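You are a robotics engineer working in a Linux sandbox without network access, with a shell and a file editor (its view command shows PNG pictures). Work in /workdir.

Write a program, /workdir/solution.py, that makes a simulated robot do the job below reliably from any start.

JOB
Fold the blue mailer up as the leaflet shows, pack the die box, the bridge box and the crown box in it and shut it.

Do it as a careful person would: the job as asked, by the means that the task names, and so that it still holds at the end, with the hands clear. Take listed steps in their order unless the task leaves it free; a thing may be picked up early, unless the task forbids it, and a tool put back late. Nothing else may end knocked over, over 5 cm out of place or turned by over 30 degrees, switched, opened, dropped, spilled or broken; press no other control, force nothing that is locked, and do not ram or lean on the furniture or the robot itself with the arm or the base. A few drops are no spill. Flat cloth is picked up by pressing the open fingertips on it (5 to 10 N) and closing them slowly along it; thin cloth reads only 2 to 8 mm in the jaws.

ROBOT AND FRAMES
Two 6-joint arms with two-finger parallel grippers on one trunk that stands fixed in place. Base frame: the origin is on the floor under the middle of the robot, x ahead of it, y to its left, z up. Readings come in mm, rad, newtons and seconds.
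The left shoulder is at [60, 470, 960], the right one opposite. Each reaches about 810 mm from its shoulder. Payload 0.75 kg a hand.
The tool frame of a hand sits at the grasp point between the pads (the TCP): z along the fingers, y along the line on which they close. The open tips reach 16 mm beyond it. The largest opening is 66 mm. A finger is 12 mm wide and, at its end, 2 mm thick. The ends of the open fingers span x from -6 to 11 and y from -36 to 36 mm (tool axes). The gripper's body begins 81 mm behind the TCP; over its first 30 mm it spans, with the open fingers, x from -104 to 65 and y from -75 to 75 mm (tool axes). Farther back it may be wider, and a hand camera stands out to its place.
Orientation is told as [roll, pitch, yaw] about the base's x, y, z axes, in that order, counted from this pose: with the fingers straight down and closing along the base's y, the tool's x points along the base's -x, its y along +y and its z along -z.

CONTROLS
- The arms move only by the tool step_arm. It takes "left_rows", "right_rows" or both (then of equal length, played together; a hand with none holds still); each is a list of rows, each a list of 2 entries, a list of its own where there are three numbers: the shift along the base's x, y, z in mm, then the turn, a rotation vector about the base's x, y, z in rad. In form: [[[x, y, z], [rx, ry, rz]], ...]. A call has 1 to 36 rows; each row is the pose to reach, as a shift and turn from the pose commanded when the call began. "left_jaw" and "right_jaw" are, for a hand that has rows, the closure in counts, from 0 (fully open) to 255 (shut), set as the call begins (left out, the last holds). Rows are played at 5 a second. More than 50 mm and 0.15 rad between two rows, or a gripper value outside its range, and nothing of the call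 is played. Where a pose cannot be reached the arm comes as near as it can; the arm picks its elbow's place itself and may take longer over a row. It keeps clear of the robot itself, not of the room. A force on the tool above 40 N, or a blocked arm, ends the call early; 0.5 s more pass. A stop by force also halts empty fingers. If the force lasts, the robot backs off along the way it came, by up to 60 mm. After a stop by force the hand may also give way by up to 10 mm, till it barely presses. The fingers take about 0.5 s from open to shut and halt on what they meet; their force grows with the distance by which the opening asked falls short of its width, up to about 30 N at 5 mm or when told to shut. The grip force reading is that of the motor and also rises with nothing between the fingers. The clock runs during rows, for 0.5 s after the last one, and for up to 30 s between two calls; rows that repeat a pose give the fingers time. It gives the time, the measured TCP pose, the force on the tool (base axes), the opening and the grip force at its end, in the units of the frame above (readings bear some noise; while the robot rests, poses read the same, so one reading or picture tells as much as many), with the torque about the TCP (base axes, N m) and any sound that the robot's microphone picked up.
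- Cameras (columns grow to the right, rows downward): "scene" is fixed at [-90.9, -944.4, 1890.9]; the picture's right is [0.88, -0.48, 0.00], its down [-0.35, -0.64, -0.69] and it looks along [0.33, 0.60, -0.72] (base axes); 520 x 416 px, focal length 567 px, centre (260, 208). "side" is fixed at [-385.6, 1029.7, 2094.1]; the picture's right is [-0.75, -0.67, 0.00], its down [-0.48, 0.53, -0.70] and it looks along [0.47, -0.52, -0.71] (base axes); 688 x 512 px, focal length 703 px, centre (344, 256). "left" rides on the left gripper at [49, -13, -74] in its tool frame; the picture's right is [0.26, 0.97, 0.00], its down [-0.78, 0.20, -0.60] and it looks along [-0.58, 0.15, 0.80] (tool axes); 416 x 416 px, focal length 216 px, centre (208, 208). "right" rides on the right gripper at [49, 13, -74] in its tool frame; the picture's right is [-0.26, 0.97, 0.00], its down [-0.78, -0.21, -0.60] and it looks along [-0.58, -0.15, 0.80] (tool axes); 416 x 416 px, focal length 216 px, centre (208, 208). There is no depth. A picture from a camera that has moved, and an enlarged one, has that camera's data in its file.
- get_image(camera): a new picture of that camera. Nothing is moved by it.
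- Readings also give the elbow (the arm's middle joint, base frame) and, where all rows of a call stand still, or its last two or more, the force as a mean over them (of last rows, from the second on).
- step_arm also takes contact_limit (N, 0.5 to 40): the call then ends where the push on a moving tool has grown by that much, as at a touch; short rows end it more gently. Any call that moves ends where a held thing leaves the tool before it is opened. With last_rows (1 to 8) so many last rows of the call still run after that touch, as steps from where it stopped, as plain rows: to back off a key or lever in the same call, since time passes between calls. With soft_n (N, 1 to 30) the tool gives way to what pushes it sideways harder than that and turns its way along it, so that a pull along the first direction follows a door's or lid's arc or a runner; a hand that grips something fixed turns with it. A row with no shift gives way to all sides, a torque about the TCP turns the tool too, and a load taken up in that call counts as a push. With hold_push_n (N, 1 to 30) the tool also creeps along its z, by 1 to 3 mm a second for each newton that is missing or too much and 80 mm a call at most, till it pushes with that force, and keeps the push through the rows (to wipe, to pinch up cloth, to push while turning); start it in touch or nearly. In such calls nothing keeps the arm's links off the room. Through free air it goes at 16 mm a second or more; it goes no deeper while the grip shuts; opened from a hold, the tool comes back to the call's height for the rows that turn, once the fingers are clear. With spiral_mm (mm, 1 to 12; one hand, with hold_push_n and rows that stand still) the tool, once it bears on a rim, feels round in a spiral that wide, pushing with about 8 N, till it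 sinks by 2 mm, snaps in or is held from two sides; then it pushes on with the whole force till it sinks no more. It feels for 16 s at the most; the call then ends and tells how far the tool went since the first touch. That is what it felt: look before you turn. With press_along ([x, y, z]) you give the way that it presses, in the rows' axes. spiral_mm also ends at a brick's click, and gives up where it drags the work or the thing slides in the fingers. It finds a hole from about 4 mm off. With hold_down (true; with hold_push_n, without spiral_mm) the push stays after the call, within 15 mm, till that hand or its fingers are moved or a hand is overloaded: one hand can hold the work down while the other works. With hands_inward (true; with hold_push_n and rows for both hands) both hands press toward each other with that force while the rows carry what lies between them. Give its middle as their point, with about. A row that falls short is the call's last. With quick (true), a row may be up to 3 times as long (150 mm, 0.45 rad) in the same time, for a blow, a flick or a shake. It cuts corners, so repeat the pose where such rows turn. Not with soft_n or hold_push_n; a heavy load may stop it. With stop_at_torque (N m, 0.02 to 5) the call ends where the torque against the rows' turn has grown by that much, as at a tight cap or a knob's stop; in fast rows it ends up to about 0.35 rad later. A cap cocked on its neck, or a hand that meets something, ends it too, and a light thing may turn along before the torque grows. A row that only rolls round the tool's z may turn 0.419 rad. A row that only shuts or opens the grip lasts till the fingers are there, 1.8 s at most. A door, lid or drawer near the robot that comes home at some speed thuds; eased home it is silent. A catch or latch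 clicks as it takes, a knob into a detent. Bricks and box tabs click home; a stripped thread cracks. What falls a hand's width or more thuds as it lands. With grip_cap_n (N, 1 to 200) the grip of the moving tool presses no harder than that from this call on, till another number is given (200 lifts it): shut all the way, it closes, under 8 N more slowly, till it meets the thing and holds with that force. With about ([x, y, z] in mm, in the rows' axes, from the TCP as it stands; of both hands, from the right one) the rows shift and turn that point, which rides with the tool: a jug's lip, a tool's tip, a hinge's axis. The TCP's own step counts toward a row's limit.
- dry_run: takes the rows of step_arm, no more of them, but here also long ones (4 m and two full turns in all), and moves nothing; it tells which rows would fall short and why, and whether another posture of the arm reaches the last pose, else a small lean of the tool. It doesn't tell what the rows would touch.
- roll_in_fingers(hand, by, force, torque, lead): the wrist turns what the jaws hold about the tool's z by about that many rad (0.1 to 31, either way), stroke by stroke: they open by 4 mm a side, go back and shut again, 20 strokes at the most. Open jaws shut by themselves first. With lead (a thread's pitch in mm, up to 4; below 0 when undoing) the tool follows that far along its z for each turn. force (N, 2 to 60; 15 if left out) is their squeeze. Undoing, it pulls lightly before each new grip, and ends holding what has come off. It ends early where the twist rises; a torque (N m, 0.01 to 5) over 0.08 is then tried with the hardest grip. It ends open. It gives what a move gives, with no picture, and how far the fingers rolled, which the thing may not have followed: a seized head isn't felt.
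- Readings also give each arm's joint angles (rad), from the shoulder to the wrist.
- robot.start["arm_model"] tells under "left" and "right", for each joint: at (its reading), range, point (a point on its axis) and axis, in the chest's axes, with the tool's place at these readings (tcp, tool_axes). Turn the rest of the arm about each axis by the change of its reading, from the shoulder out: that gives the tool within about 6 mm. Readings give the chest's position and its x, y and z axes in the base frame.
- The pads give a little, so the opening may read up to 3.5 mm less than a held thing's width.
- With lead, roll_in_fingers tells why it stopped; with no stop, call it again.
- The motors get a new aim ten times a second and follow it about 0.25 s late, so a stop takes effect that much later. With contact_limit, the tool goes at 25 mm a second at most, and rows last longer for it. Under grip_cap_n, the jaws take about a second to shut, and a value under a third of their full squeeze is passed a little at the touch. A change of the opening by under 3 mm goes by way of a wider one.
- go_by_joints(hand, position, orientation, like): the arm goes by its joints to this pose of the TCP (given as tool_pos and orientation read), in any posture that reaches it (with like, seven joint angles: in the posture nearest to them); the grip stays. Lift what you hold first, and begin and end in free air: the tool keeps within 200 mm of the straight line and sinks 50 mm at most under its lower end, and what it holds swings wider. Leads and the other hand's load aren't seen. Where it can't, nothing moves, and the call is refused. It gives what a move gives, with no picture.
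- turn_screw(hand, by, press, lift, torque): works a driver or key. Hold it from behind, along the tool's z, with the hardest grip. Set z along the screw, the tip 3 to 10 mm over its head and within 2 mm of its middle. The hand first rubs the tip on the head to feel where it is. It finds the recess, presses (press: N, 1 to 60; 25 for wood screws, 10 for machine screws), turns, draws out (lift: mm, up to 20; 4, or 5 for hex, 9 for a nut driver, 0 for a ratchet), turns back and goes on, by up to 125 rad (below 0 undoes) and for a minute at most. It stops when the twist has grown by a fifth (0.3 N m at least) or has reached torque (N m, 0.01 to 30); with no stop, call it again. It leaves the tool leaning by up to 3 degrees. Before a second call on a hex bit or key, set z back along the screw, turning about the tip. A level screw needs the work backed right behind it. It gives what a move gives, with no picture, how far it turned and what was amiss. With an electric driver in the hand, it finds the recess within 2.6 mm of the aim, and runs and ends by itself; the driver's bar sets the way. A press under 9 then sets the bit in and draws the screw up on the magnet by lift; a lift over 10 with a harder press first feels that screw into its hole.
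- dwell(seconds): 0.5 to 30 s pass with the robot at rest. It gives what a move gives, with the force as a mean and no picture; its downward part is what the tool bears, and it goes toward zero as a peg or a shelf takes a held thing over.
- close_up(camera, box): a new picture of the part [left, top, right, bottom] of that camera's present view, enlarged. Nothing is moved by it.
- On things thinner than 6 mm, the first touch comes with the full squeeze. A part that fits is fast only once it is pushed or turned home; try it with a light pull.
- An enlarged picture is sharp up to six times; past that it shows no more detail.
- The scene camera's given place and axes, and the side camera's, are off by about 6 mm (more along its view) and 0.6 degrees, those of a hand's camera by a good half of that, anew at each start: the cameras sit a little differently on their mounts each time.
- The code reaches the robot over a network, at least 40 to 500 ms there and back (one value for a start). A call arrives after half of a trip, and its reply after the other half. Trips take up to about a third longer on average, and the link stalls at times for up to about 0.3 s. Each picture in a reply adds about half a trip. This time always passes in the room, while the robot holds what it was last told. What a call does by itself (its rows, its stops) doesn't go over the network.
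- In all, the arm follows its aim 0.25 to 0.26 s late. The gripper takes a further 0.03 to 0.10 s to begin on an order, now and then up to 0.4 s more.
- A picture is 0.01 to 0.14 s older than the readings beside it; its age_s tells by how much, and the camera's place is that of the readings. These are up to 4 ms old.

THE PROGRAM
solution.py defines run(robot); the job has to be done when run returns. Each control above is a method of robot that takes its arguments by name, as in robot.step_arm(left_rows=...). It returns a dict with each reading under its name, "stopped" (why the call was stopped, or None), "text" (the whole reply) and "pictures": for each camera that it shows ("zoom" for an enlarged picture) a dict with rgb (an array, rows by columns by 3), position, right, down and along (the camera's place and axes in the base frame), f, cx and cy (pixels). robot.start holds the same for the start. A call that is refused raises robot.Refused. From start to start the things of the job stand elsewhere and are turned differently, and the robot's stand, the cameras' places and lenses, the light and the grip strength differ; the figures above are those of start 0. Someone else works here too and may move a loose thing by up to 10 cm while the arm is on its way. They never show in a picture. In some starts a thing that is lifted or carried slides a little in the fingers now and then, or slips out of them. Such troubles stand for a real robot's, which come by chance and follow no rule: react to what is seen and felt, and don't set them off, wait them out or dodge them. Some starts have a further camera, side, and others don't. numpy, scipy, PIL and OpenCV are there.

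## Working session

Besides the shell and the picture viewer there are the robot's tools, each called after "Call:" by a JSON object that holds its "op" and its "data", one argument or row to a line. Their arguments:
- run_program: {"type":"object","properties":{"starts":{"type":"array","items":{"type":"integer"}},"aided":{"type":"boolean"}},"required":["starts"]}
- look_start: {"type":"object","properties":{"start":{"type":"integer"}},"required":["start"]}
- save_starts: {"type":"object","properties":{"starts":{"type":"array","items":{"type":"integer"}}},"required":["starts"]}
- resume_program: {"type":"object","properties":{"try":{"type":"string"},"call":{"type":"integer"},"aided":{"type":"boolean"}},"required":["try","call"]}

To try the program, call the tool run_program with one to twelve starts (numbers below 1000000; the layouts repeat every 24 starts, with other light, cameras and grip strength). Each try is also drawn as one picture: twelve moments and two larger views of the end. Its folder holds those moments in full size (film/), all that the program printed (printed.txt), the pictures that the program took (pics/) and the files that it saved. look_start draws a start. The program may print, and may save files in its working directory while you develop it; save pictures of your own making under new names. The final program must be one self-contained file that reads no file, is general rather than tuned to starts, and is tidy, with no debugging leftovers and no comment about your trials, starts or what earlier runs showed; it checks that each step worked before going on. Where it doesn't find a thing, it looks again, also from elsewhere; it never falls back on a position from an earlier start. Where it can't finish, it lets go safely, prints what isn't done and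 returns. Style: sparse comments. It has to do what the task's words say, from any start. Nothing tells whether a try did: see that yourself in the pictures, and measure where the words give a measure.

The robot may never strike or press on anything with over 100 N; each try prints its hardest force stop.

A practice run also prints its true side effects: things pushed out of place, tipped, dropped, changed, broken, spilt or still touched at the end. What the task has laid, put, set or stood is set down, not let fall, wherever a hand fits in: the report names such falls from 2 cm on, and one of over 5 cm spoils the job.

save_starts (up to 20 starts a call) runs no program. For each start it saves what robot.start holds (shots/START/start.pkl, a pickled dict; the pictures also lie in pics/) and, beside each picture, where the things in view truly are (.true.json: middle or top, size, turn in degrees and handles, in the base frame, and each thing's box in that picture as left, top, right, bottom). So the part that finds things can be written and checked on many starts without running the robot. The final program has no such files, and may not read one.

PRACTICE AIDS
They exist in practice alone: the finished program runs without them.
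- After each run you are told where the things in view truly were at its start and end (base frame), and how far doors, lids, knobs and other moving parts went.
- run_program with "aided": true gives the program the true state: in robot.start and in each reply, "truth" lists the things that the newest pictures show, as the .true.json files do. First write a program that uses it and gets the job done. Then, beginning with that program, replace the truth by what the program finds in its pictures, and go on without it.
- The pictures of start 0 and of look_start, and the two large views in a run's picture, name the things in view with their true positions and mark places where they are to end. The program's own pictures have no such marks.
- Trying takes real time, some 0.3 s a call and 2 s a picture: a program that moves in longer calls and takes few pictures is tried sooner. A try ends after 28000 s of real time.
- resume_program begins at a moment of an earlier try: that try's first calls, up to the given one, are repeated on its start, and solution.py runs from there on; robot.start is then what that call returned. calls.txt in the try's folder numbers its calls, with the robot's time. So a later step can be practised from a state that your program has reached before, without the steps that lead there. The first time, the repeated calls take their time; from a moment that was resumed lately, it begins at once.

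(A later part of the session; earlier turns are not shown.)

```bash
cd /workdir; cat src/head.py src/model.py src/arm.py src/e25.py; cat mock.py
```

```text
import copy
import functools
import itertools

import cv2
import numpy as np
from scipy.optimize import least_squares
from scipy.spatial.distance import cdist
from scipy.spatial.transform import Rotation

UP = np.array([0, 0, 1.0])


class Trouble(Exception):
    """A step that could not be done."""


class NoWay(Trouble):
    """A step for which no clear poses were found."""


def turn(vector):
    return Rotation.from_rotvec(vector).as_matrix()


def rotvec(R):
    return Rotation.from_matrix(R).as_rotvec()


def unit(v):
    v = np.asarray(v, float)
    return v / np.linalg.norm(v)


def cos(degrees):
    return np.cos(np.radians(degrees))


def sin(degrees):
    return np.sin(np.radians(degrees))


# ---------------------------------------------------------------- the mailer
# Mailer axes: u toward the lid, v to the left, w up from the card's middle plane.
TABLE = 740.0
CARD = 3.0
HALF_U, HALF_V, WALL = 56.5, 88.25, 65.0


def _mirror(half):
    return half + [(u, -v) for u, v in reversed(half)]


def _arc(u, v, r, a0, a1, n):
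    return [(u + r * np.cos(a), v + r * np.sin(a)) for a in np.radians(np.linspace(a0, a1, n))]


def _panels():
    """name: (parent, a point on the crease, direction away from it, outline)"""
    ear = [(59.9, 85), (59.9, 133.7), (63.5, 137.3), (103.3, 137.3), (117.2, 113.1), (119.7, 85)]
    wing = [(125.0, 76.7), (126.5, 86.6), (129.9, 96.5), (135.8, 105.8), (144.8, 114.5), (156.4, 124),
            (169.7, 133.4), (204.5, 133.4), (225.0, 76.7)]
    out = {
        'base': (None, (0, 0), (1, 0), _mirror([(-HALF_U, HALF_V), (HALF_U, HALF_V)])),
        'front': ('base', (-HALF_U, 0), (-1, 0), _mirror([(-121.5, 86), (-HALF_U, 86)])),
        'back': ('base', (HALF_U, 0), (1, 0), _mirror([(HALF_U, 86), (121.5, 86)])),
        'lid': ('back', (121.5, 0), (1, 0), _mirror([(121.5, 78), (231.3, 78)])),
        'tuck': ('lid', (231.3, 0), (1, 0), _mirror([(231.3, 72.7)] + _arc(268.5, 50.7, 22, 90, 0, 5))),
    }
    for s in (1, -1):
        def side(points, su=1):
            return [(su * u, s * v) for u, v in points]
        out['front_ear', s] = ('front', (0, 85 * s), (0, s), side(ear, -1))
        out['back_ear', s] = ('back', (0, 85 * s), (0, s), side(ear))
        out['wing', s] = ('lid', (0, 76.7 * s), (0, s), side(wing))
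        out['outer', s] = ('base', (0, HALF_V * s), (0, s),
                           side([(-58, HALF_V), (-58, 153.25), (58, 153.25), (58, HALF_V)]))
        out['top', s] = (('outer', s), (0, 153.25 * s), (0, s),
                         side([(-53.8, 153.25), (-53.8, 160.25), (53.8, 160.25), (53.8, 153.25)]))
        out['inner', s] = (('top', s), (0, 160.25 * s), (0, s),
                           side([(-53.8, 160.25), (-50.8, 223.2), (50.8, 223.2), (53.8, 160.25)]))
    return out


PANELS = _panels()
NAMES = list(PANELS)
INDEX = {n: i for i, n in enumerate(NAMES)}
PARENT = [INDEX.get(PANELS[n][0], -1) for n in NAMES]
PIVOT = np.array([[*PANELS[n][1], 0] for n in NAMES], float)
AXIS = np.cross([[*PANELS[n][2], 0] for n in NAMES], [0, 0, 1.0])
OUTLINE = [np.array(PANELS[n][3], float) for n in NAMES]
MOVES = np.eye(len(NAMES), dtype=bool)
for _i in range(1, len(NAMES)):
    MOVES[_i] |= MOVES[PARENT[_i]]


def _inside(i, uv, margin=0.0):
    """Which of these points of the flat blank lie in panel i, grown by margin."""
    a = OUTLINE[i]
    e = np.roll(a, -1, 0) - a
    n = np.column_stack([e[:, 1], -e[:, 0]]) / np.linalg.norm(e, axis=1)[:, None]
    n *= np.sign(((a - a.mean(0)) * n).sum(1))[:, None]
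    return (uv @ n.T - (a * n).sum(1) < margin).all(-1)


def _edge_samples(step=4.0):
    """Rows of panel, u, v, outward normal, and the crease that the edge lies on (0 for a cut edge)."""
    rows = []

    def add(i, a, b, centre, sign=1):
        a, b = np.asarray(a, float), np.asarray(b, float)
        length = np.linalg.norm(b - a)
        n = np.array([b[1] - a[1], a[0] - b[0]]) / length
        n *= sign * np.sign(n @ (a - centre))
        count = max(1, int(length / step))
        for t in (np.arange(count) + 0.5) / count:
            p = a + t * (b - a)
            crease = 0
            for j in range(len(NAMES)):
                if sign > 0 and (PARENT[j] == i or PARENT[i] == j) and _inside(j, (p + 0.7 * n)[None])[0]:
                    crease = max(i, j)
            notch = NAMES[i] == 'front' and p[0] < -121 and abs(p[1]) < 12
            tab = abs(p[1]) > 223 and 17 < abs(p[0]) < 42
            if not notch and not tab:
                rows.append([i, *p, *n, crease])

    for i, poly in enumerate(OUTLINE):
        for a, b in zip(poly, np.roll(poly, -1, 0)):
            add(i, a, b, poly.mean(0))
    for su in (1, -1):
        for sv in (1, -1):
            slot = np.array([(18, 79), (41.6, 79), (41.6, 83.3), (18, 83.3)]) * [su, sv]
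            for a, b in zip(slot, np.roll(slot, -1, 0)):
                add(0, a, b, slot.mean(0), -1)
    notch = _arc(-121.5, 0, 10.5, -75, 75, 6)
    for a, b in zip(notch, notch[1:]):
        add(INDEX['front'], a, b, np.array([-121.5, 0]), -1)
    return np.array(rows)


EDGES = _edge_samples()
_grid = np.mgrid[-120:292:9, -220:224:9].reshape(2, -1).T
SURFACE = [np.vstack([_grid[_inside(i, _grid)], EDGES[EDGES[:, 0] == i, 1:3]]) for i in range(len(NAMES))]


class Mailer:
    """The mailer's pose and the angles of its creases."""

    def __init__(self, x, y, yaw):
        self.p = np.array([x, y, TABLE + CARD / 2])
        self.R = turn([0, 0, yaw])
        self.angle = np.zeros(len(NAMES))

    def copy(self):
        return copy.deepcopy(self)

    def __getitem__(self, name):
        return np.degrees(self.angle[INDEX[name]])

    def __setitem__(self, name, degrees):
        self.angle[INDEX[name]] = np.radians(degrees)

    @property
    def yaw(self):
        return np.arctan2(self.R[1, 0], self.R[0, 0])

    def at(self, u, v, w):
        return self.p + self.R @ [u, v, w]

    def local(self, point):
        return (point - self.p) @ self.R

    def frames(self):
        Rs, ps = [self.R], [self.p]
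        folds = Rotation.from_rotvec(AXIS * self.angle[:, None]).as_matrix()
        for i in range(1, len(NAMES)):
            R = Rs[PARENT[i]] @ folds[i]
            ps.append(ps[PARENT[i]] + (Rs[PARENT[i]] - R) @ PIVOT[i])
            Rs.append(R)
        return np.array(Rs), np.array(ps)

    def on(self, name, u, v, w=0.0):
        """Where a point of the flat blank now is."""
        Rs, ps = self.frames()
        return ps[INDEX[name]] + Rs[INDEX[name]] @ [u, v, w]

    def folded(self, angles):
        other = self.copy()
        for name, degrees in angles.items():
            other[name] = degrees
        return other

    def tipped(self, name, degrees):
        """Folded at this panel's crease, with the panel staying where it is."""
        other = self.folded({name: degrees})
        (R0, p0), (R1, p1) = ([part[INDEX[name]] for part in m.frames()] for m in (self, other))
        other.R, other.p = R0 @ R1.T @ self.R, p0 + R0 @ R1.T @ (self.p - p1)
        return other

    def cloud(self, without=()):
        """Points all over the card."""
        return np.vstack([p + uv[:0 if name in without else None] @ R[:, :2].T
                          for name, uv, R, p in zip(NAMES, SURFACE, *self.frames())])
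# ---------------------------------------------------------------- the arms
TOOL_DOWN = np.diag([-1.0, 1, -1])
TIP = np.array([3.2, 0, 16.0])
OPEN = 66.0


def _spin(axis, a):
    c, s = np.cos(a), np.sin(a)
    return np.array({'x': [[1, 0, 0], [0, c, -s], [0, s, c]], 'y': [[c, 0, s], [0, 1, 0], [-s, 0, c]],
                     'z': [[c, -s, 0], [s, c, 0], [0, 0, 1]]}[axis])


def pointing(heading, dip=90, roll=0):
    """Tool axes with the fingers at this heading and dip; without roll they close level, across the heading."""
    heading, dip, roll = np.radians([heading, dip, roll])
    return _spin('z', heading) @ _spin('y', dip - np.pi / 2) @ TOOL_DOWN @ _spin('z', roll)


# The hand's body as blocks (low and high corner), from the fingertips: slide rail, both cameras, wrist.
BLOCKS = np.array([((-22, -78, -127), (22, 78, -97)), ((22, -20, -110), (62, 20, -82)),
                   ((-108, -22, -161), (-30, 22, -116)), ((-30, -30, -230), (30, 30, -127))], float)
BODY = np.array([(x, y, z) for low, high in BLOCKS
                 for x in np.linspace(low[0], high[0], 3) for y in np.linspace(low[1], high[1], 2 + int(high[1] / 20))
                 for z in np.linspace(low[2], high[2], 2 + int((high[2] - low[2]) / 40))])


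def hand_points(p, R, width):
    fingers = [(x * (5 + 0.345 * d), s * (width / 2 + y), -d) for d in (0, 15, 30, 50, 70)
               for x in (-1, 1) for s in (1, -1) for y in (0.1 * d, 2.2 + 0.43 * d)]
    return p + np.vstack([BODY, fingers]) @ R.T


def body_gap(points, p, R):
    local = ((points - p) @ R)[:, None]
    return np.sqrt((np.maximum(np.maximum(BLOCKS[:, 0] - local, local - BLOCKS[:, 1]), 0) ** 2).sum(2).min(initial=1e6))


def finger_gap(points, p, R, width):
    x, y, z = ((points - p) @ R).T
    d, y = np.clip(-z, 0, 72), np.abs(y) - width / 2
    outside = [np.abs(x) - 5 - 0.345 * d, np.maximum(0.1 * d - y, y - 2.2 - 0.43 * d), np.maximum(z, -97 - z)]
    return np.sqrt((np.maximum(outside, 0) ** 2).sum(0).min(initial=1e6))


class Arm:
    """One arm. Joints: azimuth, shoulder, elbow, forearm roll, wrist pitch, wrist roll.

    Its poses are those of the point midway between the fingertips, corrected by the calibration."""
    LOW = np.array([-3.0, -1.7, 0.55, -2.95, 0.25, -2.95])
    HIGH = np.array([3.0, 1.2, 3.0, 2.95, 2.1, 2.95])
    STIFFNESS = np.array([43, 265, 227, 10.4, 37, 10.4])
    UPPER, FORE, HAND = 305.94, 300.0, 199.7
    BEND = np.arctan2(60, 300)
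    FLANGE = np.array([[0, 0, 1.0], [0, 1, 0], [-1, 0, 0]])

    def __init__(self, name, start):
        self.name, self.side = name, 1 if name == 'left' else -1
        self.shoulder = np.array(start['chest position']) + [60, 470 * self.side, 0]
        self.offset, self.mount = np.zeros(6), np.zeros(6)
        self.read(start)
        self.restart(self.tool(self.q))

    def read(self, reply):
        s = -self.side
        self.q = np.array(reply[self.name + '_joint angles'])[[0, 1, 3, 4, 5, 6]] * [s, 1, 1, s, 1, s]
        self.width = reply[self.name + '_grip_width']
        self.told = (np.array(reply[self.name + '_tool_pos']),
                     Rotation.from_euler('xyz', reply[self.name + '_orientation']).as_matrix() @ TOOL_DOWN)

    def restart(self, sent):
        self.sent, self.goal = sent, self.q.copy()
        self.way, self.trim, self.force = np.zeros(6), np.zeros(6), np.zeros(3)

    def chain(self, q):
        """Elbow, wrist and the tool's axes."""
        R = _spin('z', q[0])
        elbow = self.shoulder + R @ _spin('y', q[1] + self.BEND)[:, 2] * self.UPPER
        R = R @ _spin('y', q[1] + q[2] - np.pi / 2)
        return elbow, elbow + R[:, 0] * self.FORE, R @ _spin('x', q[3]) @ _spin('y', q[4]) @ _spin('x', q[5]) @ self.FLANGE

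    def tool(self, q):
        _, wrist, R = self.chain(q)
        return wrist + R[:, 2] * self.HAND, R

    def pose(self, q):
        p, R = self.tool(q + self.offset)
        return p + R @ TIP, R

    @property
    def p(self):
        return self.pose(self.q)[0]

    @property
    def R(self):
        return self.pose(self.q)[1]

    @property
    def aim(self):
        return self.pose(self.goal)

    def swing(self, R):
        return np.linalg.norm(rotvec(R @ self.aim[1].T))

    def joints(self, p, R):
        d = p - R @ TIP - R[:, 2] * self.HAND - self.shoulder
        a, b, reach = self.UPPER, self.FORE, np.linalg.norm(d)
        lift = np.arccos(np.clip((a * a + reach * reach - b * b) / (2 * a * reach), -1, 1))
        bend = np.arccos(np.clip((reach * reach - a * a - b * b) / (2 * a * b), -1, 1))
        q = [np.arctan2(d[1], d[0]), np.arctan2(np.hypot(d[0], d[1]), d[2]) - lift - self.BEND, bend + self.BEND]
        W = (_spin('z', q[0]) @ _spin('y', q[1] + q[2] - np.pi / 2)).T @ R @ self.FLANGE.T
        wrist = [np.arctan2(W[1, 0], -W[2, 0]), np.arccos(np.clip(W[0, 0], -1, 1)), np.arctan2(W[0, 1], W[0, 2])]
        return np.array(q + wrist) - self.offset

    def room(self, poses):
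        """How far, in rad, these poses in a row stay from the joints' limits."""
        q = np.unwrap([self.joints(*pose[:2]) for pose in poses], axis=0)
        return min((q - self.LOW).min(), (self.HIGH - q).min())

    def torque(self, q, force):
        here = self.pose(q)[0]
        return np.array([(self.pose(q + 1e-3 * e)[0] - here) @ force for e in np.eye(6)])

    def command(self, q, force):
        """Takes q as the next goal; gives the pose to ask for, allowing for sag, friction and a force to exert."""
        elbow, wrist, R = self.chain(q)
        out = np.array([np.cos(q[0]), np.sin(q[0]), 0])
        upper, fore, hand = (elbow - self.shoulder) @ out, (wrist - elbow) @ out, R[:, 2] @ out
        sag = np.array([0, 0.0564 * upper + 0.0386 * fore + 2.84 * hand, 0.0273 * fore + 2 * hand, 0, 0, 0])
        sag[3:5] = 5 * np.hypot(*R[:2, 2]) * np.array([0, np.cos(q[3])])
        friction = np.array([5.4, 0.5 + 0.53 * abs(sag[1]), 6.9, 2.5, 2.2, 5.0])
        spring = self.torque(q, force) / self.STIFFNESS if force.any() else 0
        self.way = np.clip(self.way + (q - self.goal) / 0.0015, -1, 1)
        self.trim *= np.exp(-np.abs(q - self.goal) / 0.15)
        self.goal, self.force = q, force
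        return self.tool(q + (self.way * friction - sag) / 1000 + spring + self.trim)

    def between(self, a, b, t):
        """The pose at share t of the way between two sets of joint angles."""
        (p0, R0), (p1, R1) = self.pose(a), self.pose(b)
        if np.abs(b - a)[3:].max() < 0.8:
            R = turn(t * rotvec(R1 @ R0.T)) @ R0
        else:
            R = self.pose(a + t * (b - a))[1]
        return p0 + t * (p1 - p0), R

    def balls(self):
        elbow, wrist, _ = self.chain(self.q + self.offset)
        hand = hand_points(self.p, self.R, self.width)
        links = np.vstack([np.linspace(self.shoulder, elbow, 10), np.linspace(elbow, wrist, 10)])
        return [(links, 75), (hand[:len(BODY)], 30), (hand[len(BODY):], 16)]

    def camera(self, picture):
        """Where the hand's camera is said to sit, in tool axes."""
        p, R = self.told
        axes = np.column_stack([picture['right'], picture['down'], picture['along']])
        return (np.array(picture['position']) - p) @ R, Rotation.from_matrix(R.T @ axes).as_matrix()


def counts(width):
    return int(np.interp(width, [0, 0.5, 4, 14, 25, 45, 56, OPEN], [255, 250, 240, 200, 160, 80, 40, 0]))


class Body:
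    """Both arms, moved along fingertip poses (place, axes) or (place, axes, force to exert)."""

    def __init__(self, robot):
        self.robot = robot
        self.left, self.right = self.arms = [Arm(name, robot.start) for name in ('left', 'right')]

    def call(self, control, **arguments):
        reply = getattr(self.robot, control)(**arguments)
        if 'left_tool_pos' in reply:
            for arm in self.arms:
                arm.read(reply)
        return reply

    def jump(self, arm, p, R):
        """Goes by the joints, in free air; afterwards the commanded pose is known for sure."""
        q = arm.joints(p, R)
        p, R = arm.tool(q)
        s = -arm.side
        self.call('go_by_joints', hand=arm.name, position=p.tolist(), like=np.insert(q * [s, 1, 1, s, 1, s], 2, 0).tolist(),
                  orientation=Rotation.from_matrix(R @ TOOL_DOWN).as_euler('xyz').tolist())
        arm.restart((p, R))

    def move(self, paths, speed=140, jaws=None, rest=0, **options):
        """paths: for each arm a list of poses; the arms go through theirs in step. jaws: openings in mm."""
        plans = {arm: [] for arm in paths}
        for k in range(max(map(len, paths.values()))):
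            legs, rows = {}, 1
            for arm, path in paths.items():
                p, R, *force = path[min(k, len(path) - 1)]
                q0, f0 = plans[arm][-1] if plans[arm] else (arm.goal, arm.force)
                q = arm.joints(np.asarray(p, float), R)
                if np.linalg.norm(arm.pose(q)[0] - p) > 3:
                    raise Trouble(f'the {arm.name} arm cannot reach {np.round(p)}')
                legs[arm] = q0, q, f0, np.array(force[0] if force else np.zeros(3), float)
                probes = [arm.between(q0, q, t) for t in np.linspace(0, 1, 5)]
                swing = 4 * max(np.linalg.norm(rotvec(b[1] @ a[1].T)) for a, b in zip(probes, probes[1:]))
                rows = max(rows, swing / min(0.115, speed / 700), np.linalg.norm(p - probes[0][0]) / (speed / 5),
                           np.linalg.norm(legs[arm][3] - f0) / 4)
            rows = int(np.ceil(rows))
            for arm, (q0, q, f0, f) in legs.items():
                plans[arm] += [(arm.joints(*arm.between(q0, q, t)), f0 + t * (f - f0)) for t in np.arange(1, rows + 1) / rows]
        poses = {arm: [arm.command(*step) for step in plan + plan[-1:] * rest] for arm, plan in plans.items()}
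        options.update({arm.name + '_jaw': counts(width) for arm, width in (jaws or {}).items()})
        self.play(poses, options)

    def play(self, poses, options):
        def gap(a, b):
            return max(np.linalg.norm(a[0] - b[0]) / 48, np.linalg.norm(rotvec(a[1] @ b[1].T)) / 0.145)

        while any(poses.values()):
            rows, last = {arm: [] for arm in poses}, {arm: arm.sent for arm in poses}
            for _ in range(36):
                if not any(poses.values()) or any(r and np.linalg.norm(r[-1][1]) > 2.8 for r in rows.values()):
                    break
                share = 1 / np.ceil(max(gap(poses[arm][0], last[arm]) for arm in poses) + 1e-9)
                for arm in poses:
                    (p0, R0), (p, R) = last[arm], poses[arm].pop(0) if share == 1 else poses[arm][0]
                    p, R = last[arm] = p0 + share * (p - p0), turn(share * rotvec(R @ R0.T)) @ R0
                    rows[arm].append([(p - arm.sent[0]).tolist(), rotvec(R @ arm.sent[1].T).tolist()])
            reply = self.call('step_arm', **{arm.name + '_rows': rows[arm] for arm in rows}, **options)
            short = [key for key in reply if 'out of reach' in key or 'short' in key]
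            for arm in poses:
                arm.sent = last[arm]
            if reply['stopped'] or short:
                for arm in poses:
                    arm.restart(arm.told)
                raise Trouble(f"a move was cut short: {reply['stopped'] or short[0]}")

    def settle(self, *arms, within=1.2):
        """Works off what the joints still lack of their goals."""
        for _ in range(3):
            poses = {}
            for arm in arms:
                if np.linalg.norm(arm.p - arm.aim[0]) > within:
                    lack = arm.goal - arm.q
                    off = np.abs(lack) > 0.0012
                    onward = np.sign(lack) * arm.way > 0.5
                    arm.trim += np.clip(lack, -0.03, 0.03) * (off & onward)
                    arm.way = np.where(off, np.sign(lack), arm.way)
                    poses[arm] = [arm.command(arm.goal, arm.force)]
            if not poses:
                break
            self.play(poses, {})

    def grip(self, arm, width, **options):
        self.move({arm: [(*arm.aim, arm.force)]}, jaws={arm: width}, rest=1, **options)


class X(Dev, Job): pass
def run(robot):
    b = X.__new__(X).restore(robot, BLOB); L, R = b.arms; o, t, i = [(k, 1) for k in ('outer', 'top', 'inner')]
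    b.probing = False; b.T = {}; b.trusted = set(b.fixed); b.station = 385, 150, np.radians(10)
    if not b.real: b.station = eval(__import__('os').environ.get('ST', '385,150,.175'))
    for k in range(18):
        step = b.next_fold()
        if not step: break
        print(step[0]); b.look(L, step[1](*step[2:]))
    else: return
    b.store('hooked')
    up = b.raise_back(L); b.look(R, {'back': 78, 'lid': 7})
    b.push_ear(R, ('back_ear', -1)); b.move({L: [(*up[:2], -3 * UP)]}, speed=50); b.look(R, {('back_ear', -1): 88, 'back': 88})
    b.bar(R, -1); b.let_go(L, 0); b.unpinch(L); b.look(L, {'lid': 0}); b.store('free')
    b.roll(L, 1, None); b.store('rolled')
    g = lambda tag: b.glimpse(tag, L, o, t, i, 'front', 'back')
    g('loose'); p, A = L.aim
    for cap in (7, 12, 18):
        b.grip(L, 0, grip_cap_n=cap); g(f'cap{cap}')
        for f in (8, 15, 22):
            b.move({L: [(p - 2 * UP, A, -f * UP)]}, speed=20, rest=2); g(f)
            if b.now.get(b.true_name(t), {}).get('now', 0) > 84: break
        else:
            b.move({L: [(L.p, A)]}, speed=20); p = L.p; continue
        break
    b.move({L: [(L.p, A)]}, speed=20); b.store('pressed')
    b.grip(L, 20, grip_cap_n=200); g('open20'); b.grip(L, 36); g('open36'); b.peek('open', keep=True)
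# kinematic mock: python mock.py  -> runs solution.py with a perfect robot; reports limits, keep-outs, hand clearances
import numpy as np, pickle, sys, os, io, contextlib
src=open('solution.py').read(); G={'__name__':'sol'}; exec(compile(src,'solution.py','exec'),G)
from scipy.spatial.transform import Rotation
turn=G['turn']; TD=G['TOOL_DOWN']
def hand_points(w):
    P=[]
    for s in (1,-1):
        for z in (0,10,20,35,50,68):
            for x in (-1,0,1):
                for y in (w/2+.1*z, w/2+2.2+.43*z): P.append((x*(5+.345*z),s*y,-z))
    for y in np.linspace(-78,78,7):
        for x in (-22,22):
            for z in (97,127): P.append((x,y,-z))
    for y in (-20,20):
        for z in (82,110): P.append((62,y,-z))
        for z in (116,161):
            for x in (-58,-108): P.append((x,y,-z))
    for z in (160,200,240):
        for x in (-30,30):
            for y in (-30,30): P.append((x,y,-z))
    return np.array(P,float)
class Mock:
    class Refused(Exception): pass
    def __init__(s): s.start=pickle.load(open('shots/22/start.pkl','rb')); s.t=0; s.b=None; s.cmd={}; s.w={'left':66,'right':66}; s.said=set(); s.forced={}
    def warn(s,k,m):
        key=(k,s.b.calls)
        if key not in s.said: s.said.add(key); print('   MOCK call',s.b.calls+1,m)
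    def q(s,arm,pose):
        return arm.joints(pose[0]+pose[1]@G['TIP'],pose[1])+arm.offset
    def check(s):
        pts={}
        for a in s.b.arms:
            q=a.goal if a.force.any() or s.forced.get(a.name) else s.q(a,s.cmd.get(a.name,a.sent)); p,R=a.pose(q); pts[a]=P=p+hand_points(s.w[a.name])@R.T
            if (q<a.LOW-.04).any() or (q>a.HIGH+.04).any(): s.warn('lim'+a.name,f'{a.name} joint limit {q.round(2)}')
            pr,Rr=a.tool(q); Pr=pr+(hand_points(66)+G['TIP'])@Rr.T
            if ((Pr[:,0]<205)&(Pr[:,2]<848)).any(): s.warn('plat'+a.name,f'{a.name} platform {p.round()}')
            n=len(hand_points(0))-(7*4+12+12)
            if P[n:,2].min()<742: s.warn('tab'+a.name,f'{a.name} body on table {P[n:,2].min():.0f}')
            m=s.b.mailer; Rs,ps=m.frames()
            for i,name in enumerate(G['NAMES']):
                l=(P[n:]-ps[i])@Rs[i]
                if ((abs(l[:,2])<5)&G['_inside'](i,l[:,:2],5)).any(): s.warn('hit'+a.name+str(name),f'{a.name} body near {name}')
        d=np.linalg.norm(pts[s.b.left][:,None]-pts[s.b.right],axis=2).min()
        if d<22: s.warn('hands',f'hands {d:.0f} apart')
    def reply(s):
        r={'stopped':None,'text':'','t':s.t}
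        for a in s.b.arms:
            q=s.q(a,s.cmd.get(a.name,a.sent)) if s.raw.get(a.name) else a.goal; k=-a.side; p,R=a.tool(q)
            r.update({a.name+'_joint angles':np.insert(q*[k,1,1,k,1,k],2,0),a.name+'_grip_width':s.w[a.name],a.name+'_tool_pos':p,a.name+'_orientation':Rotation.from_matrix(R@TD).as_euler('xyz'),a.name+'_ft_force':np.zeros(3),a.name+'_ft_torque':np.zeros(3),a.name+'_grasp_force':0})
        return r
    def step_arm(s,**k):
        s.raw={}; base={a.name:a.sent for a in s.b.arms}
        for n in s.w:
            if k.get('grip_cap_n',200)==9 and n+'_jaw' in k and s.w[n]>60: s.w[n]=58.
            elif n+'_jaw' in k: s.w[n]=float(np.interp(k[n+"_jaw"],[0,40,80,160,200,240,255],[66,56,45,25,14,4,1.8]))
        for i in range(max(len(k.get(n+'_rows',[])) for n in s.w)):
            for n in s.w:
                if n+'_rows' in k: d,r=k[n+'_rows'][i]; s.cmd[n]=(base[n][0]+d,turn(r)@base[n][1])
            s.check(); s.t+=.2
        s.forced={a.name:a.force.any() for a in s.b.arms}; s.t+=.8; return s.reply()
    def go_by_joints(s,hand,position,orientation,like):
        s.cmd[hand]=(np.array(position),Rotation.from_euler('xyz',orientation).as_matrix()@TD); s.raw={hand:1}; s.t+=3; return s.reply()
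    def get_image(s,camera): return {}
    def dwell(s,seconds): s.raw={}; s.t+=seconds; return s.reply()
robot=Mock()
restore=G['Dev'].restore
def r2(self,rb,blob):
    restore(self,rb,blob); robot.b=self; robot.w={a.name:a.width for a in self.arms}; return self
G['Dev'].restore=r2
def peek(self,tag,*a,expect=None,**k):
    for n,v in (expect or {}).items(): self.mailer[n]=v
    print('  peek',tag,'t',round(robot.t))
G['Dev'].probing=False; G['Dev'].peek=peek; G['Dev'].store=lambda *a:None; G['Dev'].snap=lambda *a,**k:None
def look(self,arm,moved=None,shift=6):
    self.mailer=self.mailer.folded(moved or {})
    if arm: self.overlook(arm)
    print('  look t',round(robot.t)); return self.mailer
G['Dev'].look=look
G['run'](robot)
```

```bash
cd /workdir; cat src/x_dev.py src/eyes.py; cat mk.py
```

```text
import pickle
from PIL import Image
np.set_printoptions(precision=1, suppress=True, linewidth=200)
class Dev:
    n = 0
    calls = 0
    def call(self, control, **a):
        r = super().call(control, **a)
        self.calls += 1
        if 'truth' in r:
            self.now = {t['name']: t for t in r['truth']}
            self.T = {**(self.T if control in ('get_image', 'close_up') else {}), **self.now} if control in ('get_image', 'close_up') else {}
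        if 't' in r: self.t = r['t']
        if 'left_tool_pos' in r: self.last = r
        if r.get('stopped') or 'click' in r.get('text', '') or 'thud' in r.get('text', '') or 'sound' in r:
            print('   !!', r.get('stopped'), r.get('sound'), [l for l in r['text'].split('\n') if 'click' in l or 'thud' in l][:2])
        return r
    whys = []; T = {}; now = {}
    @property
    def real(self): return type(self.robot).__name__ != 'Mock'
    def glimpse(self, tag, arm, *names):
        if not self.real: return
        self.call('get_image', camera=arm.name); now = self.now; m = self.mailer
        print(f"  {tag} #{self.calls} at{m.local(arm.p)} e{(arm.p - arm.aim[0]) @ m.R} F{np.round(np.array(self.last[arm.name + '_ft_force']) @ m.R)} w{arm.width}", now.get('blue mailer', {}).get('centre'), *[now.get(self.true_name(n), {}).get('now') for n in names])
    def saw(self, m, views):
        T = self.T; t = T.get('blue mailer'); ab = lambda n: n[:2] if isinstance(n, str) else 'rl'[n[1] > 0] + ''.join(w[0] for w in n[0].split('_'))
        out = []
        for n in NAMES[1:]:
            k = T.get(self.true_name(n), {}).get('now')
            if abs(m[n] - self.said.get(n, 0)) > 4 or k is not None and abs(k - m[n]) > 3.5:
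                out.append(f"{ab(n)}={m[n]:.0f}" + (f"({k:.0f})" if k is not None and abs(k - m[n]) > 2 else '?' if k is None and T else ''))
                self.said = {**self.said, n: m[n]}
        print(f"  saw z{self.n} #{self.calls} t{self.t:.0f} {m.p[:2]} {np.degrees(m.yaw):.1f}", f"e{(m.p - t['centre'])} {np.degrees(m.yaw) - t['yaw'] - 90:.1f}" if t else '', f"{share_found(views):.2f}", *out)
        pickle.dump(dict(tag='look', truth=T, before=self.mailer.__dict__, mailer=m.copy().__dict__, arms=[(a.q, a.offset, a.width) for a in self.arms],
                         views={k: {j: x for j, x in v.__dict__.items() if j not in ('blue', 'tint', 'dark', 'dim', 'votes')} for k, v in enumerate(views)}), open(f'v{self.n:02d}.pkl', 'wb'))
        ims = []
        for v in views:
            im = v.rgb.copy()
            for p in edges_in_view(m, v)[2][::2]: cv2.circle(im, np.round(p - .5).astype(int).tolist(), 1, (255, 255, 0), -1)
            ims.append(cv2.resize(im, (v.width * 416 // v.height, 416)))
        self.keep(np.hstack(ims), 'look')
    said = {}
    def hindrance(self, arm, poses, width, touch=(), alone=False, margin=4, mailer=None):
        why = super().hindrance(arm, poses, width, touch, alone, margin, mailer)
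        if why == 'the card' and len(poses) == 1 and mailer:
            out = []
            for n in NAMES:
                c = mailer.cloud([k for k in NAMES if k != n]); r = c[c[:, 2] > TABLE + 5]
                out.append((body_gap(c, *poses[0][:2]) - 2, 'body', str(n)))
                if n not in touch: out.append((finger_gap(r, *poses[0][:2], width), 'finger', str(n)))
            why = ' '.join(min(out)[1:])
        return why
    def why(self, why, poses): self.whys = self.whys + [why]
    def chosen(self, arm, poses, stance, gap):
        m = self.mailer; f = lambda v: np.round(v @ m.R, 2).tolist()
        print(f"     {arm.name} z{f(poses[0][1][:, 2])}>{f(poses[-1][1][:, 2])} x{poses[0][1][:, 0] @ m.R} other at{m.local(stance[0])} z{f(stance[1][:, 2])} gap {gap:.0f}")
    def arrange(self, *a):
        self.whys = []
        try: return super().arrange(*a)
        except Trouble:
            import collections; print('      ', collections.Counter(self.whys)); raise
    probing = True
    def probe(self, tag, arm, name, width):
        if not self.probing: return
        self.call('get_image', camera=arm.name); R = arm.R; m = self.mailer
        y = R[:, 1] * np.sign(R[:, 1] @ -self.outward(name)); now = getattr(self, 'now', {})
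        print(f" {tag} tip{m.local(arm.p - width / 2 * y - sole(R))} e{(arm.p - arm.aim[0]) @ m.R} a={now.get(self.true_name(name), {}).get('now')} c{now.get('blue mailer', {}).get('centre')} w{arm.width}")
    def probe_all(self, arm, m):
        if not self.probing: return
        v = self.fixed_view('side', m.at(20, 0, 50), 260); self.keep(v.rgb, 'p')
        self.ang(f"  e{(arm.p - arm.aim[0]) @ m.R} w{arm.width}", 2.5)
    def show(self, tag='', *arms):
        print(f'{tag} #{self.calls} t{self.t:.0f}', *[f"{a.name[0]} at{self.mailer.local(a.p)} e{(a.p - a.aim[0]) @ self.mailer.R} F{np.round(np.array(self.last[a.name + '_ft_force']) @ self.mailer.R)} w{a.width}" for a in arms or self.arms])
    def ang(self, tag='', thr=0.9):
        now = getattr(self, 'now', {})
        m = now.get('blue mailer', {})
        ab = lambda n: ''.join(w[0] for w in n.split()[2:]) + ('' if len(n.split()) > 3 else n.split()[-1][1:])
        print('  ', tag, m.get('centre'), m.get('yaw'), m.get('tilt'), ' '.join(f"{ab(n)}={t['now']:.0f}" for n, t in sorted(now.items()) if 'now' in t and abs(t['now']) > thr))
    def snap(self, tag, centre=None, radius=200, cams=None):
        for name in cams or self.fixed:
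            v = self.fixed_view(name, self.mailer.at(20, 0, 50) if centre is None else centre, radius) if name in self.fixed else self.hand_view(getattr(self, name))
            self.keep(v.rgb, f'{tag}_{name}')
            self.ang(tag + ' ' + name)
    def keep(self, rgb, name):
        Image.fromarray(rgb).save(f'z{self.n:02d}_{name}.png'); self.n += 1
    def store(self, tag):
        self.snapshots = getattr(self, 'snapshots', {})
        for v in self.fixed.values():
            for k in ('rgb', 'blue', 'tint', 'dark', 'dim', 'votes'): v.__dict__.pop(k, None)
        d = {k: v for k, v in self.__dict__.items() if k not in ('robot', 'snapshots', 'arms', 'left', 'right', 'fixed', 'mailer', 'last', 'now')}
        d.update(_arms=[a.__dict__ for a in self.arms], _fixed={k: v.__dict__ for k, v in self.fixed.items()}, _mailer=self.mailer.__dict__)
        pickle.dump(d, open(f'state_{tag}.pkl', 'wb'))
        print(f'== state {tag} after call {self.calls}, t {self.t:.0f}')
    def restore(self, robot, blob):
        import base64, zlib
        d = pickle.loads(zlib.decompress(base64.b64decode(blob)))
        def make(cls, dd):
            o = cls.__new__(cls); o.__dict__.update(dd); return o
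        self.left, self.right = self.arms = [make(Arm, a) for a in d.pop('_arms')]
        self.fixed = {k: make(View, v) for k, v in d.pop('_fixed').items()}
        self.mailer = make(Mailer, d.pop('_mailer'))
        self.__dict__.update(d); self.robot = robot; self.last = robot.start
        return self
    TRUE = {'front': 'front wall', 'back': 'back wall', 'lid': 'lid', 'tuck': 'tuck flap', 'front_ear': 'front ear', 'back_ear': 'back ear', 'wing': 'lid wing', 'outer': 'outer wall', 'top': 'wall top', 'inner': 'inner wall'}
    def true_name(self, n):
        return 'blue mailer ' + (self.TRUE[n] if isinstance(n, str) else ('left ' if n[1] > 0 else 'right ') + self.TRUE[n[0]])
    def peek(self, tag, centre=None, radius=220, hands=None, save=True, expect=None, keep=False):
        m = self.mailer.copy() if keep else self.mailer; T = {}; views = {}
        for name in list(self.fixed) + [a.name for a in (self.arms if hands is None else hands)]:
            views[name] = self.fixed_view(name, m.at(30, 0, 50) if centre is None else centre, radius) if name in self.fixed else self.hand_view(getattr(self, name))
            T.update(self.now)
        self.now = T; before = m.copy()
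        for n in NAMES[1:]:
            t = T.get(self.true_name(n))
            if t: m[n] = t['now']
        t = T.get('blue mailer')
        if t:
            if not hasattr(self, 'bias'): self.bias = (m.p - t['centre'], m.yaw - np.radians(t['yaw']))
            m.p, m.R = np.r_[(t['centre'] + self.bias[0])[:2], 741.5], turn([0, 0, np.radians(t['yaw']) + self.bias[1]])
        if save:
            pickle.dump(dict(tag=tag, truth=T, before=before.__dict__, mailer=m.copy().__dict__, arms=[(a.q, a.offset, a.width) for a in self.arms],
                             views={k: {j: x for j, x in v.__dict__.items() if j not in ('blue', 'tint', 'dark', 'dim', 'votes')} for k, v in views.items()}), open(f'v{self.n:02d}_{tag}.pkl', 'wb'))
            H = 416
            self.keep(np.hstack([cv2.resize(v.rgb, (v.width * H // v.height, H)) for v in views.values()]), tag)
        if not keep: fit(m, list(views.values()), unsure(1.5, 0.7, creases=0.5), reaches=(4, 3, 2, 1.5))
        self.ang(tag); self.T = T
# ---------------------------------------------------------------- looking
GAZE = unit([-0.4, 0, 0.92])
EYE = np.array([46.0, 0, -90])


def bearing(vector):
    return np.degrees(np.arctan2(vector[1], vector[0]))


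class Watcher(Body):
    """The robot with its cameras and what it knows of the mailer."""

    def __init__(self, robot):
        super().__init__(robot)
        self.fixed = {name: View(picture) for name, picture in robot.start['pictures'].items()
                      if name in ('scene', 'side')}
        self.trusted = set()
        self.mailer = Mailer(380, 200, 0)

    def hand_view(self, arm):
        picture = self.call('get_image', camera=arm.name)['pictures'][arm.name]
        view = View(picture)
        view.place = arm.camera(picture)
        p, R = arm.tool(arm.q + arm.offset)
        cp, cR = mounted(view.place, arm.mount)
        view.p, view.R = p + R @ cp, R @ cR
        view.cov = np.diag([0.7] * 3 + [0.003] * 3) ** 2
        view.cover(self.left.balls() + self.right.balls())
        return view

    def fixed_view(self, name, centre=None, radius=None):
        """A fixed camera's picture, whole or enlarged round a point."""
        known = self.fixed[name]
        if centre is None:
            view = View(self.call('get_image', camera=name)['pictures'][name])
        else:
            px, c = known.project(centre)
            size = np.array([known.width, known.height])
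            half = min(radius * known.f / c[2] / known.height, 0.5) * size
            px = np.clip(px, half, size - half)
            box = [int(k) for k in (*(px - half), *(px + half))]
            view = View(self.call('close_up', camera=name, box=box)['pictures']['zoom'])
        view.p, view.R = known.p.copy(), known.R.copy()
        view.cov = np.diag([1.0] * 3 + [0.0005] * 3) ** 2
        view.cover(self.left.balls() + self.right.balls())
        return view

    def viewpoint(self, arm, R, target, distance):
        """A pose with these axes from which the hand's camera sees the target, drawn back till it is in reach."""
        p = target - R @ (EYE + GAZE * distance)
        while arm.joints(p, R)[2] < 0.55:
            p = p + 10 * unit(arm.shoulder + [150, 0, -50] - p)
        return p, R

    def park(self, *arms):
        self.move({arm: [self.parking(arm)] for arm in arms})

    def parking(self, arm):
        return np.array([350, 70 + 480 * arm.side, 930.0]), pointing(-70 * arm.side)

    def find_blank(self):
        for arm in self.arms:
            self.jump(arm, *self.parking(arm))
        self.move({arm: [arm.aim] for arm in self.arms}, jaws={arm: OPEN for arm in self.arms})
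        for y in (None, 400, 250):
            if y:
                self.move({self.left: [((300, y, 1020), pointing(-40))]})
            for views in ([self.fixed_view(name) for name in self.fixed], [self.hand_view(self.left)]):
                self.mailer, score = locate(self.mailer, views, np.radians(np.arange(-180, 180, 6)))
                if score > 0.45:
                    return
        raise Trouble('the blank was not found')

    def align(self, view, shift, twist):
        """Corrects a poorly known camera by the flat blank; tells whether enough of that was seen."""
        m = self.mailer
        seen, _ = locate(m, [view], m.yaw + np.radians([-8, -4, 0, 4, 8]))
        if np.linalg.norm(seen.p - m.p) < 130:
            spin = turn([0, 0, m.yaw - seen.yaw])
            view.p, view.R = m.p + spin @ (view.p - seen.p), spin @ view.R
        view.cov = np.diag([shift] * 3 + [twist] * 3) ** 2
        fit(m, [view], unsure(), reaches=(25, 20, 15, 12, 8, 5, 3, 2, 1.5, 1.5))
        return view.found.sum() > max(100, 0.45 * view.expected.sum())

    def calibrate(self):
        """Pictures of the flat blank from several poses tell where hands and cameras truly are."""
        poses = {self.left: [(-70, 90, 0), (-90, 55, -100), (-110, 75, 0), (-30, 70, 60), (0, 90, 0)],
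                 self.right: [(70, 90, 0), (70, 58, 100), (90, 75, 20), (60, 60, -80), (40, 85, 0)]}
        for attempt in range(3):
            shots, views = [], {arm: [] for arm in self.arms}
            for k in range(5):
                self.move({arm: [self.viewpoint(arm, pointing(*poses[arm][k]),
                                                self.mailer.p + [40, 90 * arm.side, 0], 250 + 30 * attempt)]
                           for arm in self.arms}, rest=1)
                for arm in self.arms:
                    view = self.hand_view(arm)
                    views[arm].append(view)
                    if self.align(view, 25, 0.06):
                        shots.append((arm, arm.q, view.place, view))
            fingers = {}
            for arm in self.arms:
                fingers[arm], arm.mount = finger_errors(views[arm], views[arm][0].place)
            misfit = adjust(self.arms, self.mailer, shots, fingers) if shots else []
            good = [shot[0] for shot, error in zip(shots, misfit) if error < 2]
            print('calibration misfit', np.round(misfit, 1))
            if min(good.count(arm) for arm in self.arms) >= 4:
                break
            self.find_blank()
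        else:
            raise Trouble('the arms could not be calibrated')

    def calibrate_fixed(self):
        for name, known in self.fixed.items():
            view = self.fixed_view(name, self.mailer.at(70, 0, 0), 270)
            if self.align(view, 20, 0.02):
                known.p, known.R = view.p, view.R
                self.trusted.add(name)


import sys,base64,zlib,os
# mk.py exp [state.pkl] : builds solution.py for an experiment
parts=[p for p in ['head','model','vision','arm','calib','eyes','boxes','job'] if os.path.exists(f'src/{p}.py')]
s=''.join(open(f'src/{p}.py').read().rstrip('\n')+'\n\n\n' for p in parts+['x_dev',sys.argv[1]])
if len(sys.argv)>2: s+='BLOB = %r\n'%base64.b64encode(zlib.compress(open(sys.argv[2],'rb').read())).decode()
else: s+='BLOB = None\n'
open('solution.py','w').write(s); compile(s,'s','exec')
```

```bash
cd /workdir; python mk.py e25 runs/017_start22/state_cal.pkl; (ST=395,140,.175 python mock.py 2>&1 | tail -32 > m1.txt &  ST=393,150,.09 python mock.py 2>&1 | tail -32 > m2.txt; wait); cat m1.txt | cut -c1-200; echo ------; cat m2.txt | cut -c1-200
```

```text
     left z[0.14, 0.62, -0.78]>[0.14, 0.62, -0.78] x[ 0.1 -0.8 -0.6] other at[  30.  -110.     8.8] z[0.1, 0.7, -0.71] gap 37
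  look t 136
fold the front ears
     left z[0.03, 0.0, -1.0]>[0.03, 0.0, -1.0] x[-0. -1. -0.] other at[  10.  -195.     3.6] z[0.34, 0.26, -0.91] gap 68
  look t 175
fold the front ears
     left z[0.03, -0.26, -0.97]>[0.13, 0.24, -0.96] x[ 0.   1.  -0.3] other at[  10.  -195.     9.4] z[0.42, 0.64, -0.64] gap 36
  look t 208
fold the back wall
       Counter({'the joints': 10})
       Counter({'the joints': 8, "finger ('front_ear', 1)": 2})
       Counter({'the joints': 10})
       Counter({'the joints': 10})
break 80 75
  look t 237
fold the left inner wall
     left z[-0.0, -0.26, -0.97]>[-0.0, -0.26, -0.97] x[-1.  0.  0.] other at[   0.  -135.     3.6] z[0.31, 0.28, -0.91] gap 38
  look t 261
fold the left outer wall
       Counter({'the joints': 18})
       Counter({'the joints': 17, 'body front': 1})
     left z[0.0, -0.57, -0.82]>[0.0, 0.33, -0.94] x[-1. -0.  0.] other at[   0.  -195.     3.6] z[0.33, 0.26, -0.91] gap 62
hook 130 87.1
  look t 291
     left z[-0.3, -0.94, -0.17]>[0.03, -0.94, -0.34] x[-0.8  0.3 -0.5] other at[   0.  -195.     3.6] z[0.33, 0.26, -0.91] gap 130
  look t 311
     right z[0.37, 0.8, -0.47]>[0.37, 0.8, -0.47] x[-0.2 -0.4 -0.9] other at[ 77.9  72.  153.7] z[-0.03, -0.94, -0.34] gap 106
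  look t 333
     right z[-0.0, 0.93, -0.37]>[-0.0, 0.93, -0.37] x[-0.  -0.4 -0.9] other at[ 50.9  72.  155.1] z[0.03, -0.94, -0.34] gap 106
  look t 354
     left z[0.21, -0.24, -0.95]>[0.21, -0.03, -0.98] x[1.  0.1 0.2] other at[ -3.  -66.   53.4] z[-0.0, 0.93, -0.37] gap 99
  peek open t 395
------
raise the left back ear
  look t 20
fold the left back ear
     left z[-0.0, -0.26, -0.97]>[-0.0, -0.26, -0.97] x[-1.  0.  0.] other at[  0.  -20.    4.4] z[0.35, 0.46, -0.82] gap 40
  look t 46
raise the left inner wall
   MOCK call 43 hands 15 apart
  look t 72
raise the front wall
       Counter({'the platform': 14, 'the joints': 4})
Traceback (most recent call last):
  File "/workdir/mock.py", line 80, in <module>
    G['run'](robot)
    ~~~~~~~~^^^^^^^
  File "solution.py", line 1554, in run
    print(step[0]); b.look(L, step[1](*step[2:]))
                              ~~~~~~~^^^^^^^^^^^
  File "solution.py", line 1331, in flip
    R = self.arrange(arm, leaning(arm, -out, (2.4,), ANY_SIDE), plan, OPEN, self.family(name), ())
  File "solution.py", line 1476, in arrange
    try: return super().arrange(*a)
                ~~~~~~~~~~~~~~~^^^^
  File "solution.py", line 1110, in arrange
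    raise NoWay(f'the hands cannot get at the {moved[0]}')
sol.NoWay: the hands cannot get at the front
```

```bash
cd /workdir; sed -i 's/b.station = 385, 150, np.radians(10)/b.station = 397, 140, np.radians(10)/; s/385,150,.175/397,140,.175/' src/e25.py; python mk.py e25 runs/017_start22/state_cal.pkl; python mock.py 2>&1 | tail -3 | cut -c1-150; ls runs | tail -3
```

```text
  look t 349
     left z[0.21, -0.24, -0.95]>[0.21, -0.03, -0.98] x[1.  0.1 0.2] other at[ -3.  -66.   53.4] z[-0.0, 0.93, -0.37] gap 99
  peek open t 390
062_start22
063_start22
064_start22
```

Call:
{"op": "resume_program", "data": {
  "try": "064_start22",
  "call": 24,
  "aided": true
}}

```text
start 22: the program crashed; ended at 149 s after 40 calls; force stops 0; side effects: none; picture: runs/065_start22/film.png
truly, at the start (base frame, mm): blue mailer middle [374.0, 163.0, 741.0], turned -80.0 degrees; die box middle [587.0, -188.0, 755.0], turned -87.0 degrees; blue mailer inside top [378.0, 164.0, 743.0], turned -80.0 degrees; bridge box middle [502.0, -183.0, 754.0], turned -94.0 degrees; crown box middle [422.0, -178.0, 754.0], turned -100.0 degrees; blue mailer front wall middle [286.0, 148.0, 741.0], turned to 0.0 degrees (shut 90.0, open 0.0); blue mailer right front ear middle [306.0, 40.0, 741.0], turned to -0.0 degrees (shut 90.0, open 0.0); blue mailer right outer wall middle [395.0, 44.0, 741.0], turned to -0.0 degrees (shut 90.0, open 0.0); blue mailer right wall top middle [401.0, 9.0, 741.0], turned to 0.0 degrees (shut 90.0, open 0.0); blue mailer back wall middle [461.0, 179.0, 741.0], turned to 0.0 degrees (shut 90.0, open 0.0); blue mailer left front ear middle [268.0, 256.0, 741.0], turned to -0.0 degrees (shut 90.0, open 0.0); blue mailer right back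 ear middle [479.0, 70.0, 741.0], turned to 0.0 degrees (shut 90.0, open 0.0); blue mailer left outer wall middle [353.0, 282.0, 741.0], turned to -0.0 degrees (shut 90.0, open 0.0); blue mailer right inner wall middle [407.0, -26.0, 741.0], turned to 0.0 degrees (shut 90.0, open 0.0); blue mailer left wall top middle [346.0, 318.0, 741.0], turned to 0.0 degrees (shut 90.0, open 0.0); blue mailer left back ear middle [441.0, 287.0, 741.0], turned to 0.0 degrees (shut 90.0, open 0.0)
truly, at the end (base frame, mm): blue mailer middle [384.0, 153.0, 742.0], turned -76.0 degrees; die box middle [587.0, -188.0, 755.0], turned -87.0 degrees; blue mailer inside top [387.0, 154.0, 743.0], turned -76.0 degrees; bridge box middle [502.0, -183.0, 754.0], turned -94.0 degrees; crown box middle [422.0, -178.0, 754.0], turned -100.0 degrees; blue mailer left outer wall middle [354.0, 271.0, 742.0], turned to -0.0 degrees (shut 90.0, open 0.0); blue mailer left back ear middle [444.0, 270.0, 763.0], turned to 59.1 degrees (shut 90.0, open 0.0); blue mailer left front ear middle [271.0, 238.0, 742.0], turned to -0.0 degrees (shut 90.0, open 0.0); blue mailer left wall top middle [345.0, 305.0, 742.0], turned to 0.4 degrees (shut 90.0, open 0.0); blue mailer front wall middle [298.0, 131.0, 742.0], turned to 0.1 degrees (shut 90.0, open 0.0); blue mailer back wall middle [470.0, 176.0, 742.0], turned to -0.0 degrees (shut 90.0, open 0.0); blue mailer left inner wall middle [336.0, 337.0, 753.0], turned to 21.2 degrees (shut 90.0, open 0.0); blue mailer right inner wall middle [431.0, -33.0, 742.0], turned to -0.0 degrees (shut 90.0, open 0.0); blue mailer right wall top middle [422.0, 1.0, 742.0], turned to -0.0 degrees (shut 90.0, open 0.0); blue mailer right front ear middle [326.0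, 25.0, 742.0], turned to 0.1 degrees (shut 90.0, open 0.0); dispatch board middle [507.0, -183.0, 742.0], turned -93.0 degrees
truly, parts that move: blue mailer front wall turns from 90 (shut) to 0 (open) degrees: 0 at the start, 0 to 0.1 on the way, 0.1 at the end; blue mailer right front ear turns from 90 (shut) to 0 (open) degrees: -0 at the start, -0 to 0.1 on the way, 0.1 at the end; blue mailer right outer wall turns from 90 (shut) to 0 (open) degrees: -0 at the start, -0 to 0.3 on the way, 0.2 at the end; blue mailer right wall top turns from 90 (shut) to 0 (open) degrees: 0 at the start, 0 to 0 on the way, -0 at the end; blue mailer back wall turns from 90 (shut) to 0 (open) degrees: 0 at the start, 0 to 0 on the way, -0 at the end; blue mailer left front ear turns from 90 (shut) to 0 (open) degrees: -0 at the start, -0 to -0 on the way, -0 at the end; blue mailer right back ear turns from 90 (shut) to 0 (open) degrees: 0 at the start, 0 to 0.1 on the way, 0.1 at the end; blue mailer left outer wall turns from 90 (shut) to 0 (open) degrees: -0 at the start, -0.2 to 0.1 on the way, -0 at the end
raise the left back ear
  flip 0.1 #31 at[82.3 90.4 21.6] e[-1.7 -2.1 -6.4] F[-4. 12. 24.] w57.5 [378.0, 153.0, 742.0] 58.8
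  saw z0 #37 t80 [379.  152.4] 12.3 e[ 1.  -0.6 -0.5] -0.7 0.73 lbe=25(27)
fold the left back ear
     left z[-0.0, -0.26, -0.97]>[-0.0, -0.26, -0.97] x[-1.  0.  0.] other at[  0.  -20.    4.4] z[0.37, 0.44, -0.82] gap 41
  saw z1 #49 t110 [377.5 150. ] 12.2 e[ 0.5 -1.   0.5] -0.8 0.74 lbe=62(59)
raise the left inner wall
  flip -0.0 #58 at[ -0.6 175.4  23.8] e[-0.6 -1.  -1.9] F[-1. 13. 29.] w59.0 [386.0, 150.0, 742.0] 49.3
  saw z2 #64 t146 [384.1 152.2] 14.0 e[ 0.1 -0.8 -0.5] 0.0 0.69 li=18(21)
raise the front wall
       Counter({'the platform': 11, 'the joints': 7})
Traceback (most recent call last):
  File "solution.py", line 1554, in run
    print(step[0]); b.look(L, step[1](*step[2:]))
                              ~~~~~~~^^^^^^^^^^^
  File "solution.py", line 1331, in flip
    R = self.arrange(arm, leaning(arm, -out, (2.4,), ANY_SIDE), plan, OPEN, self.family(name), ())
  File "solution.py", line 1476, in arrange
    try: return super().arrange(*a)
                ~~~~~~~~~~~~~~~^^^^
  File "solution.py", line 1110, in arrange
    raise NoWay(f'the hands cannot get at the {moved[0]}')
<run_path>.NoWay: the hands cannot get at the front
```

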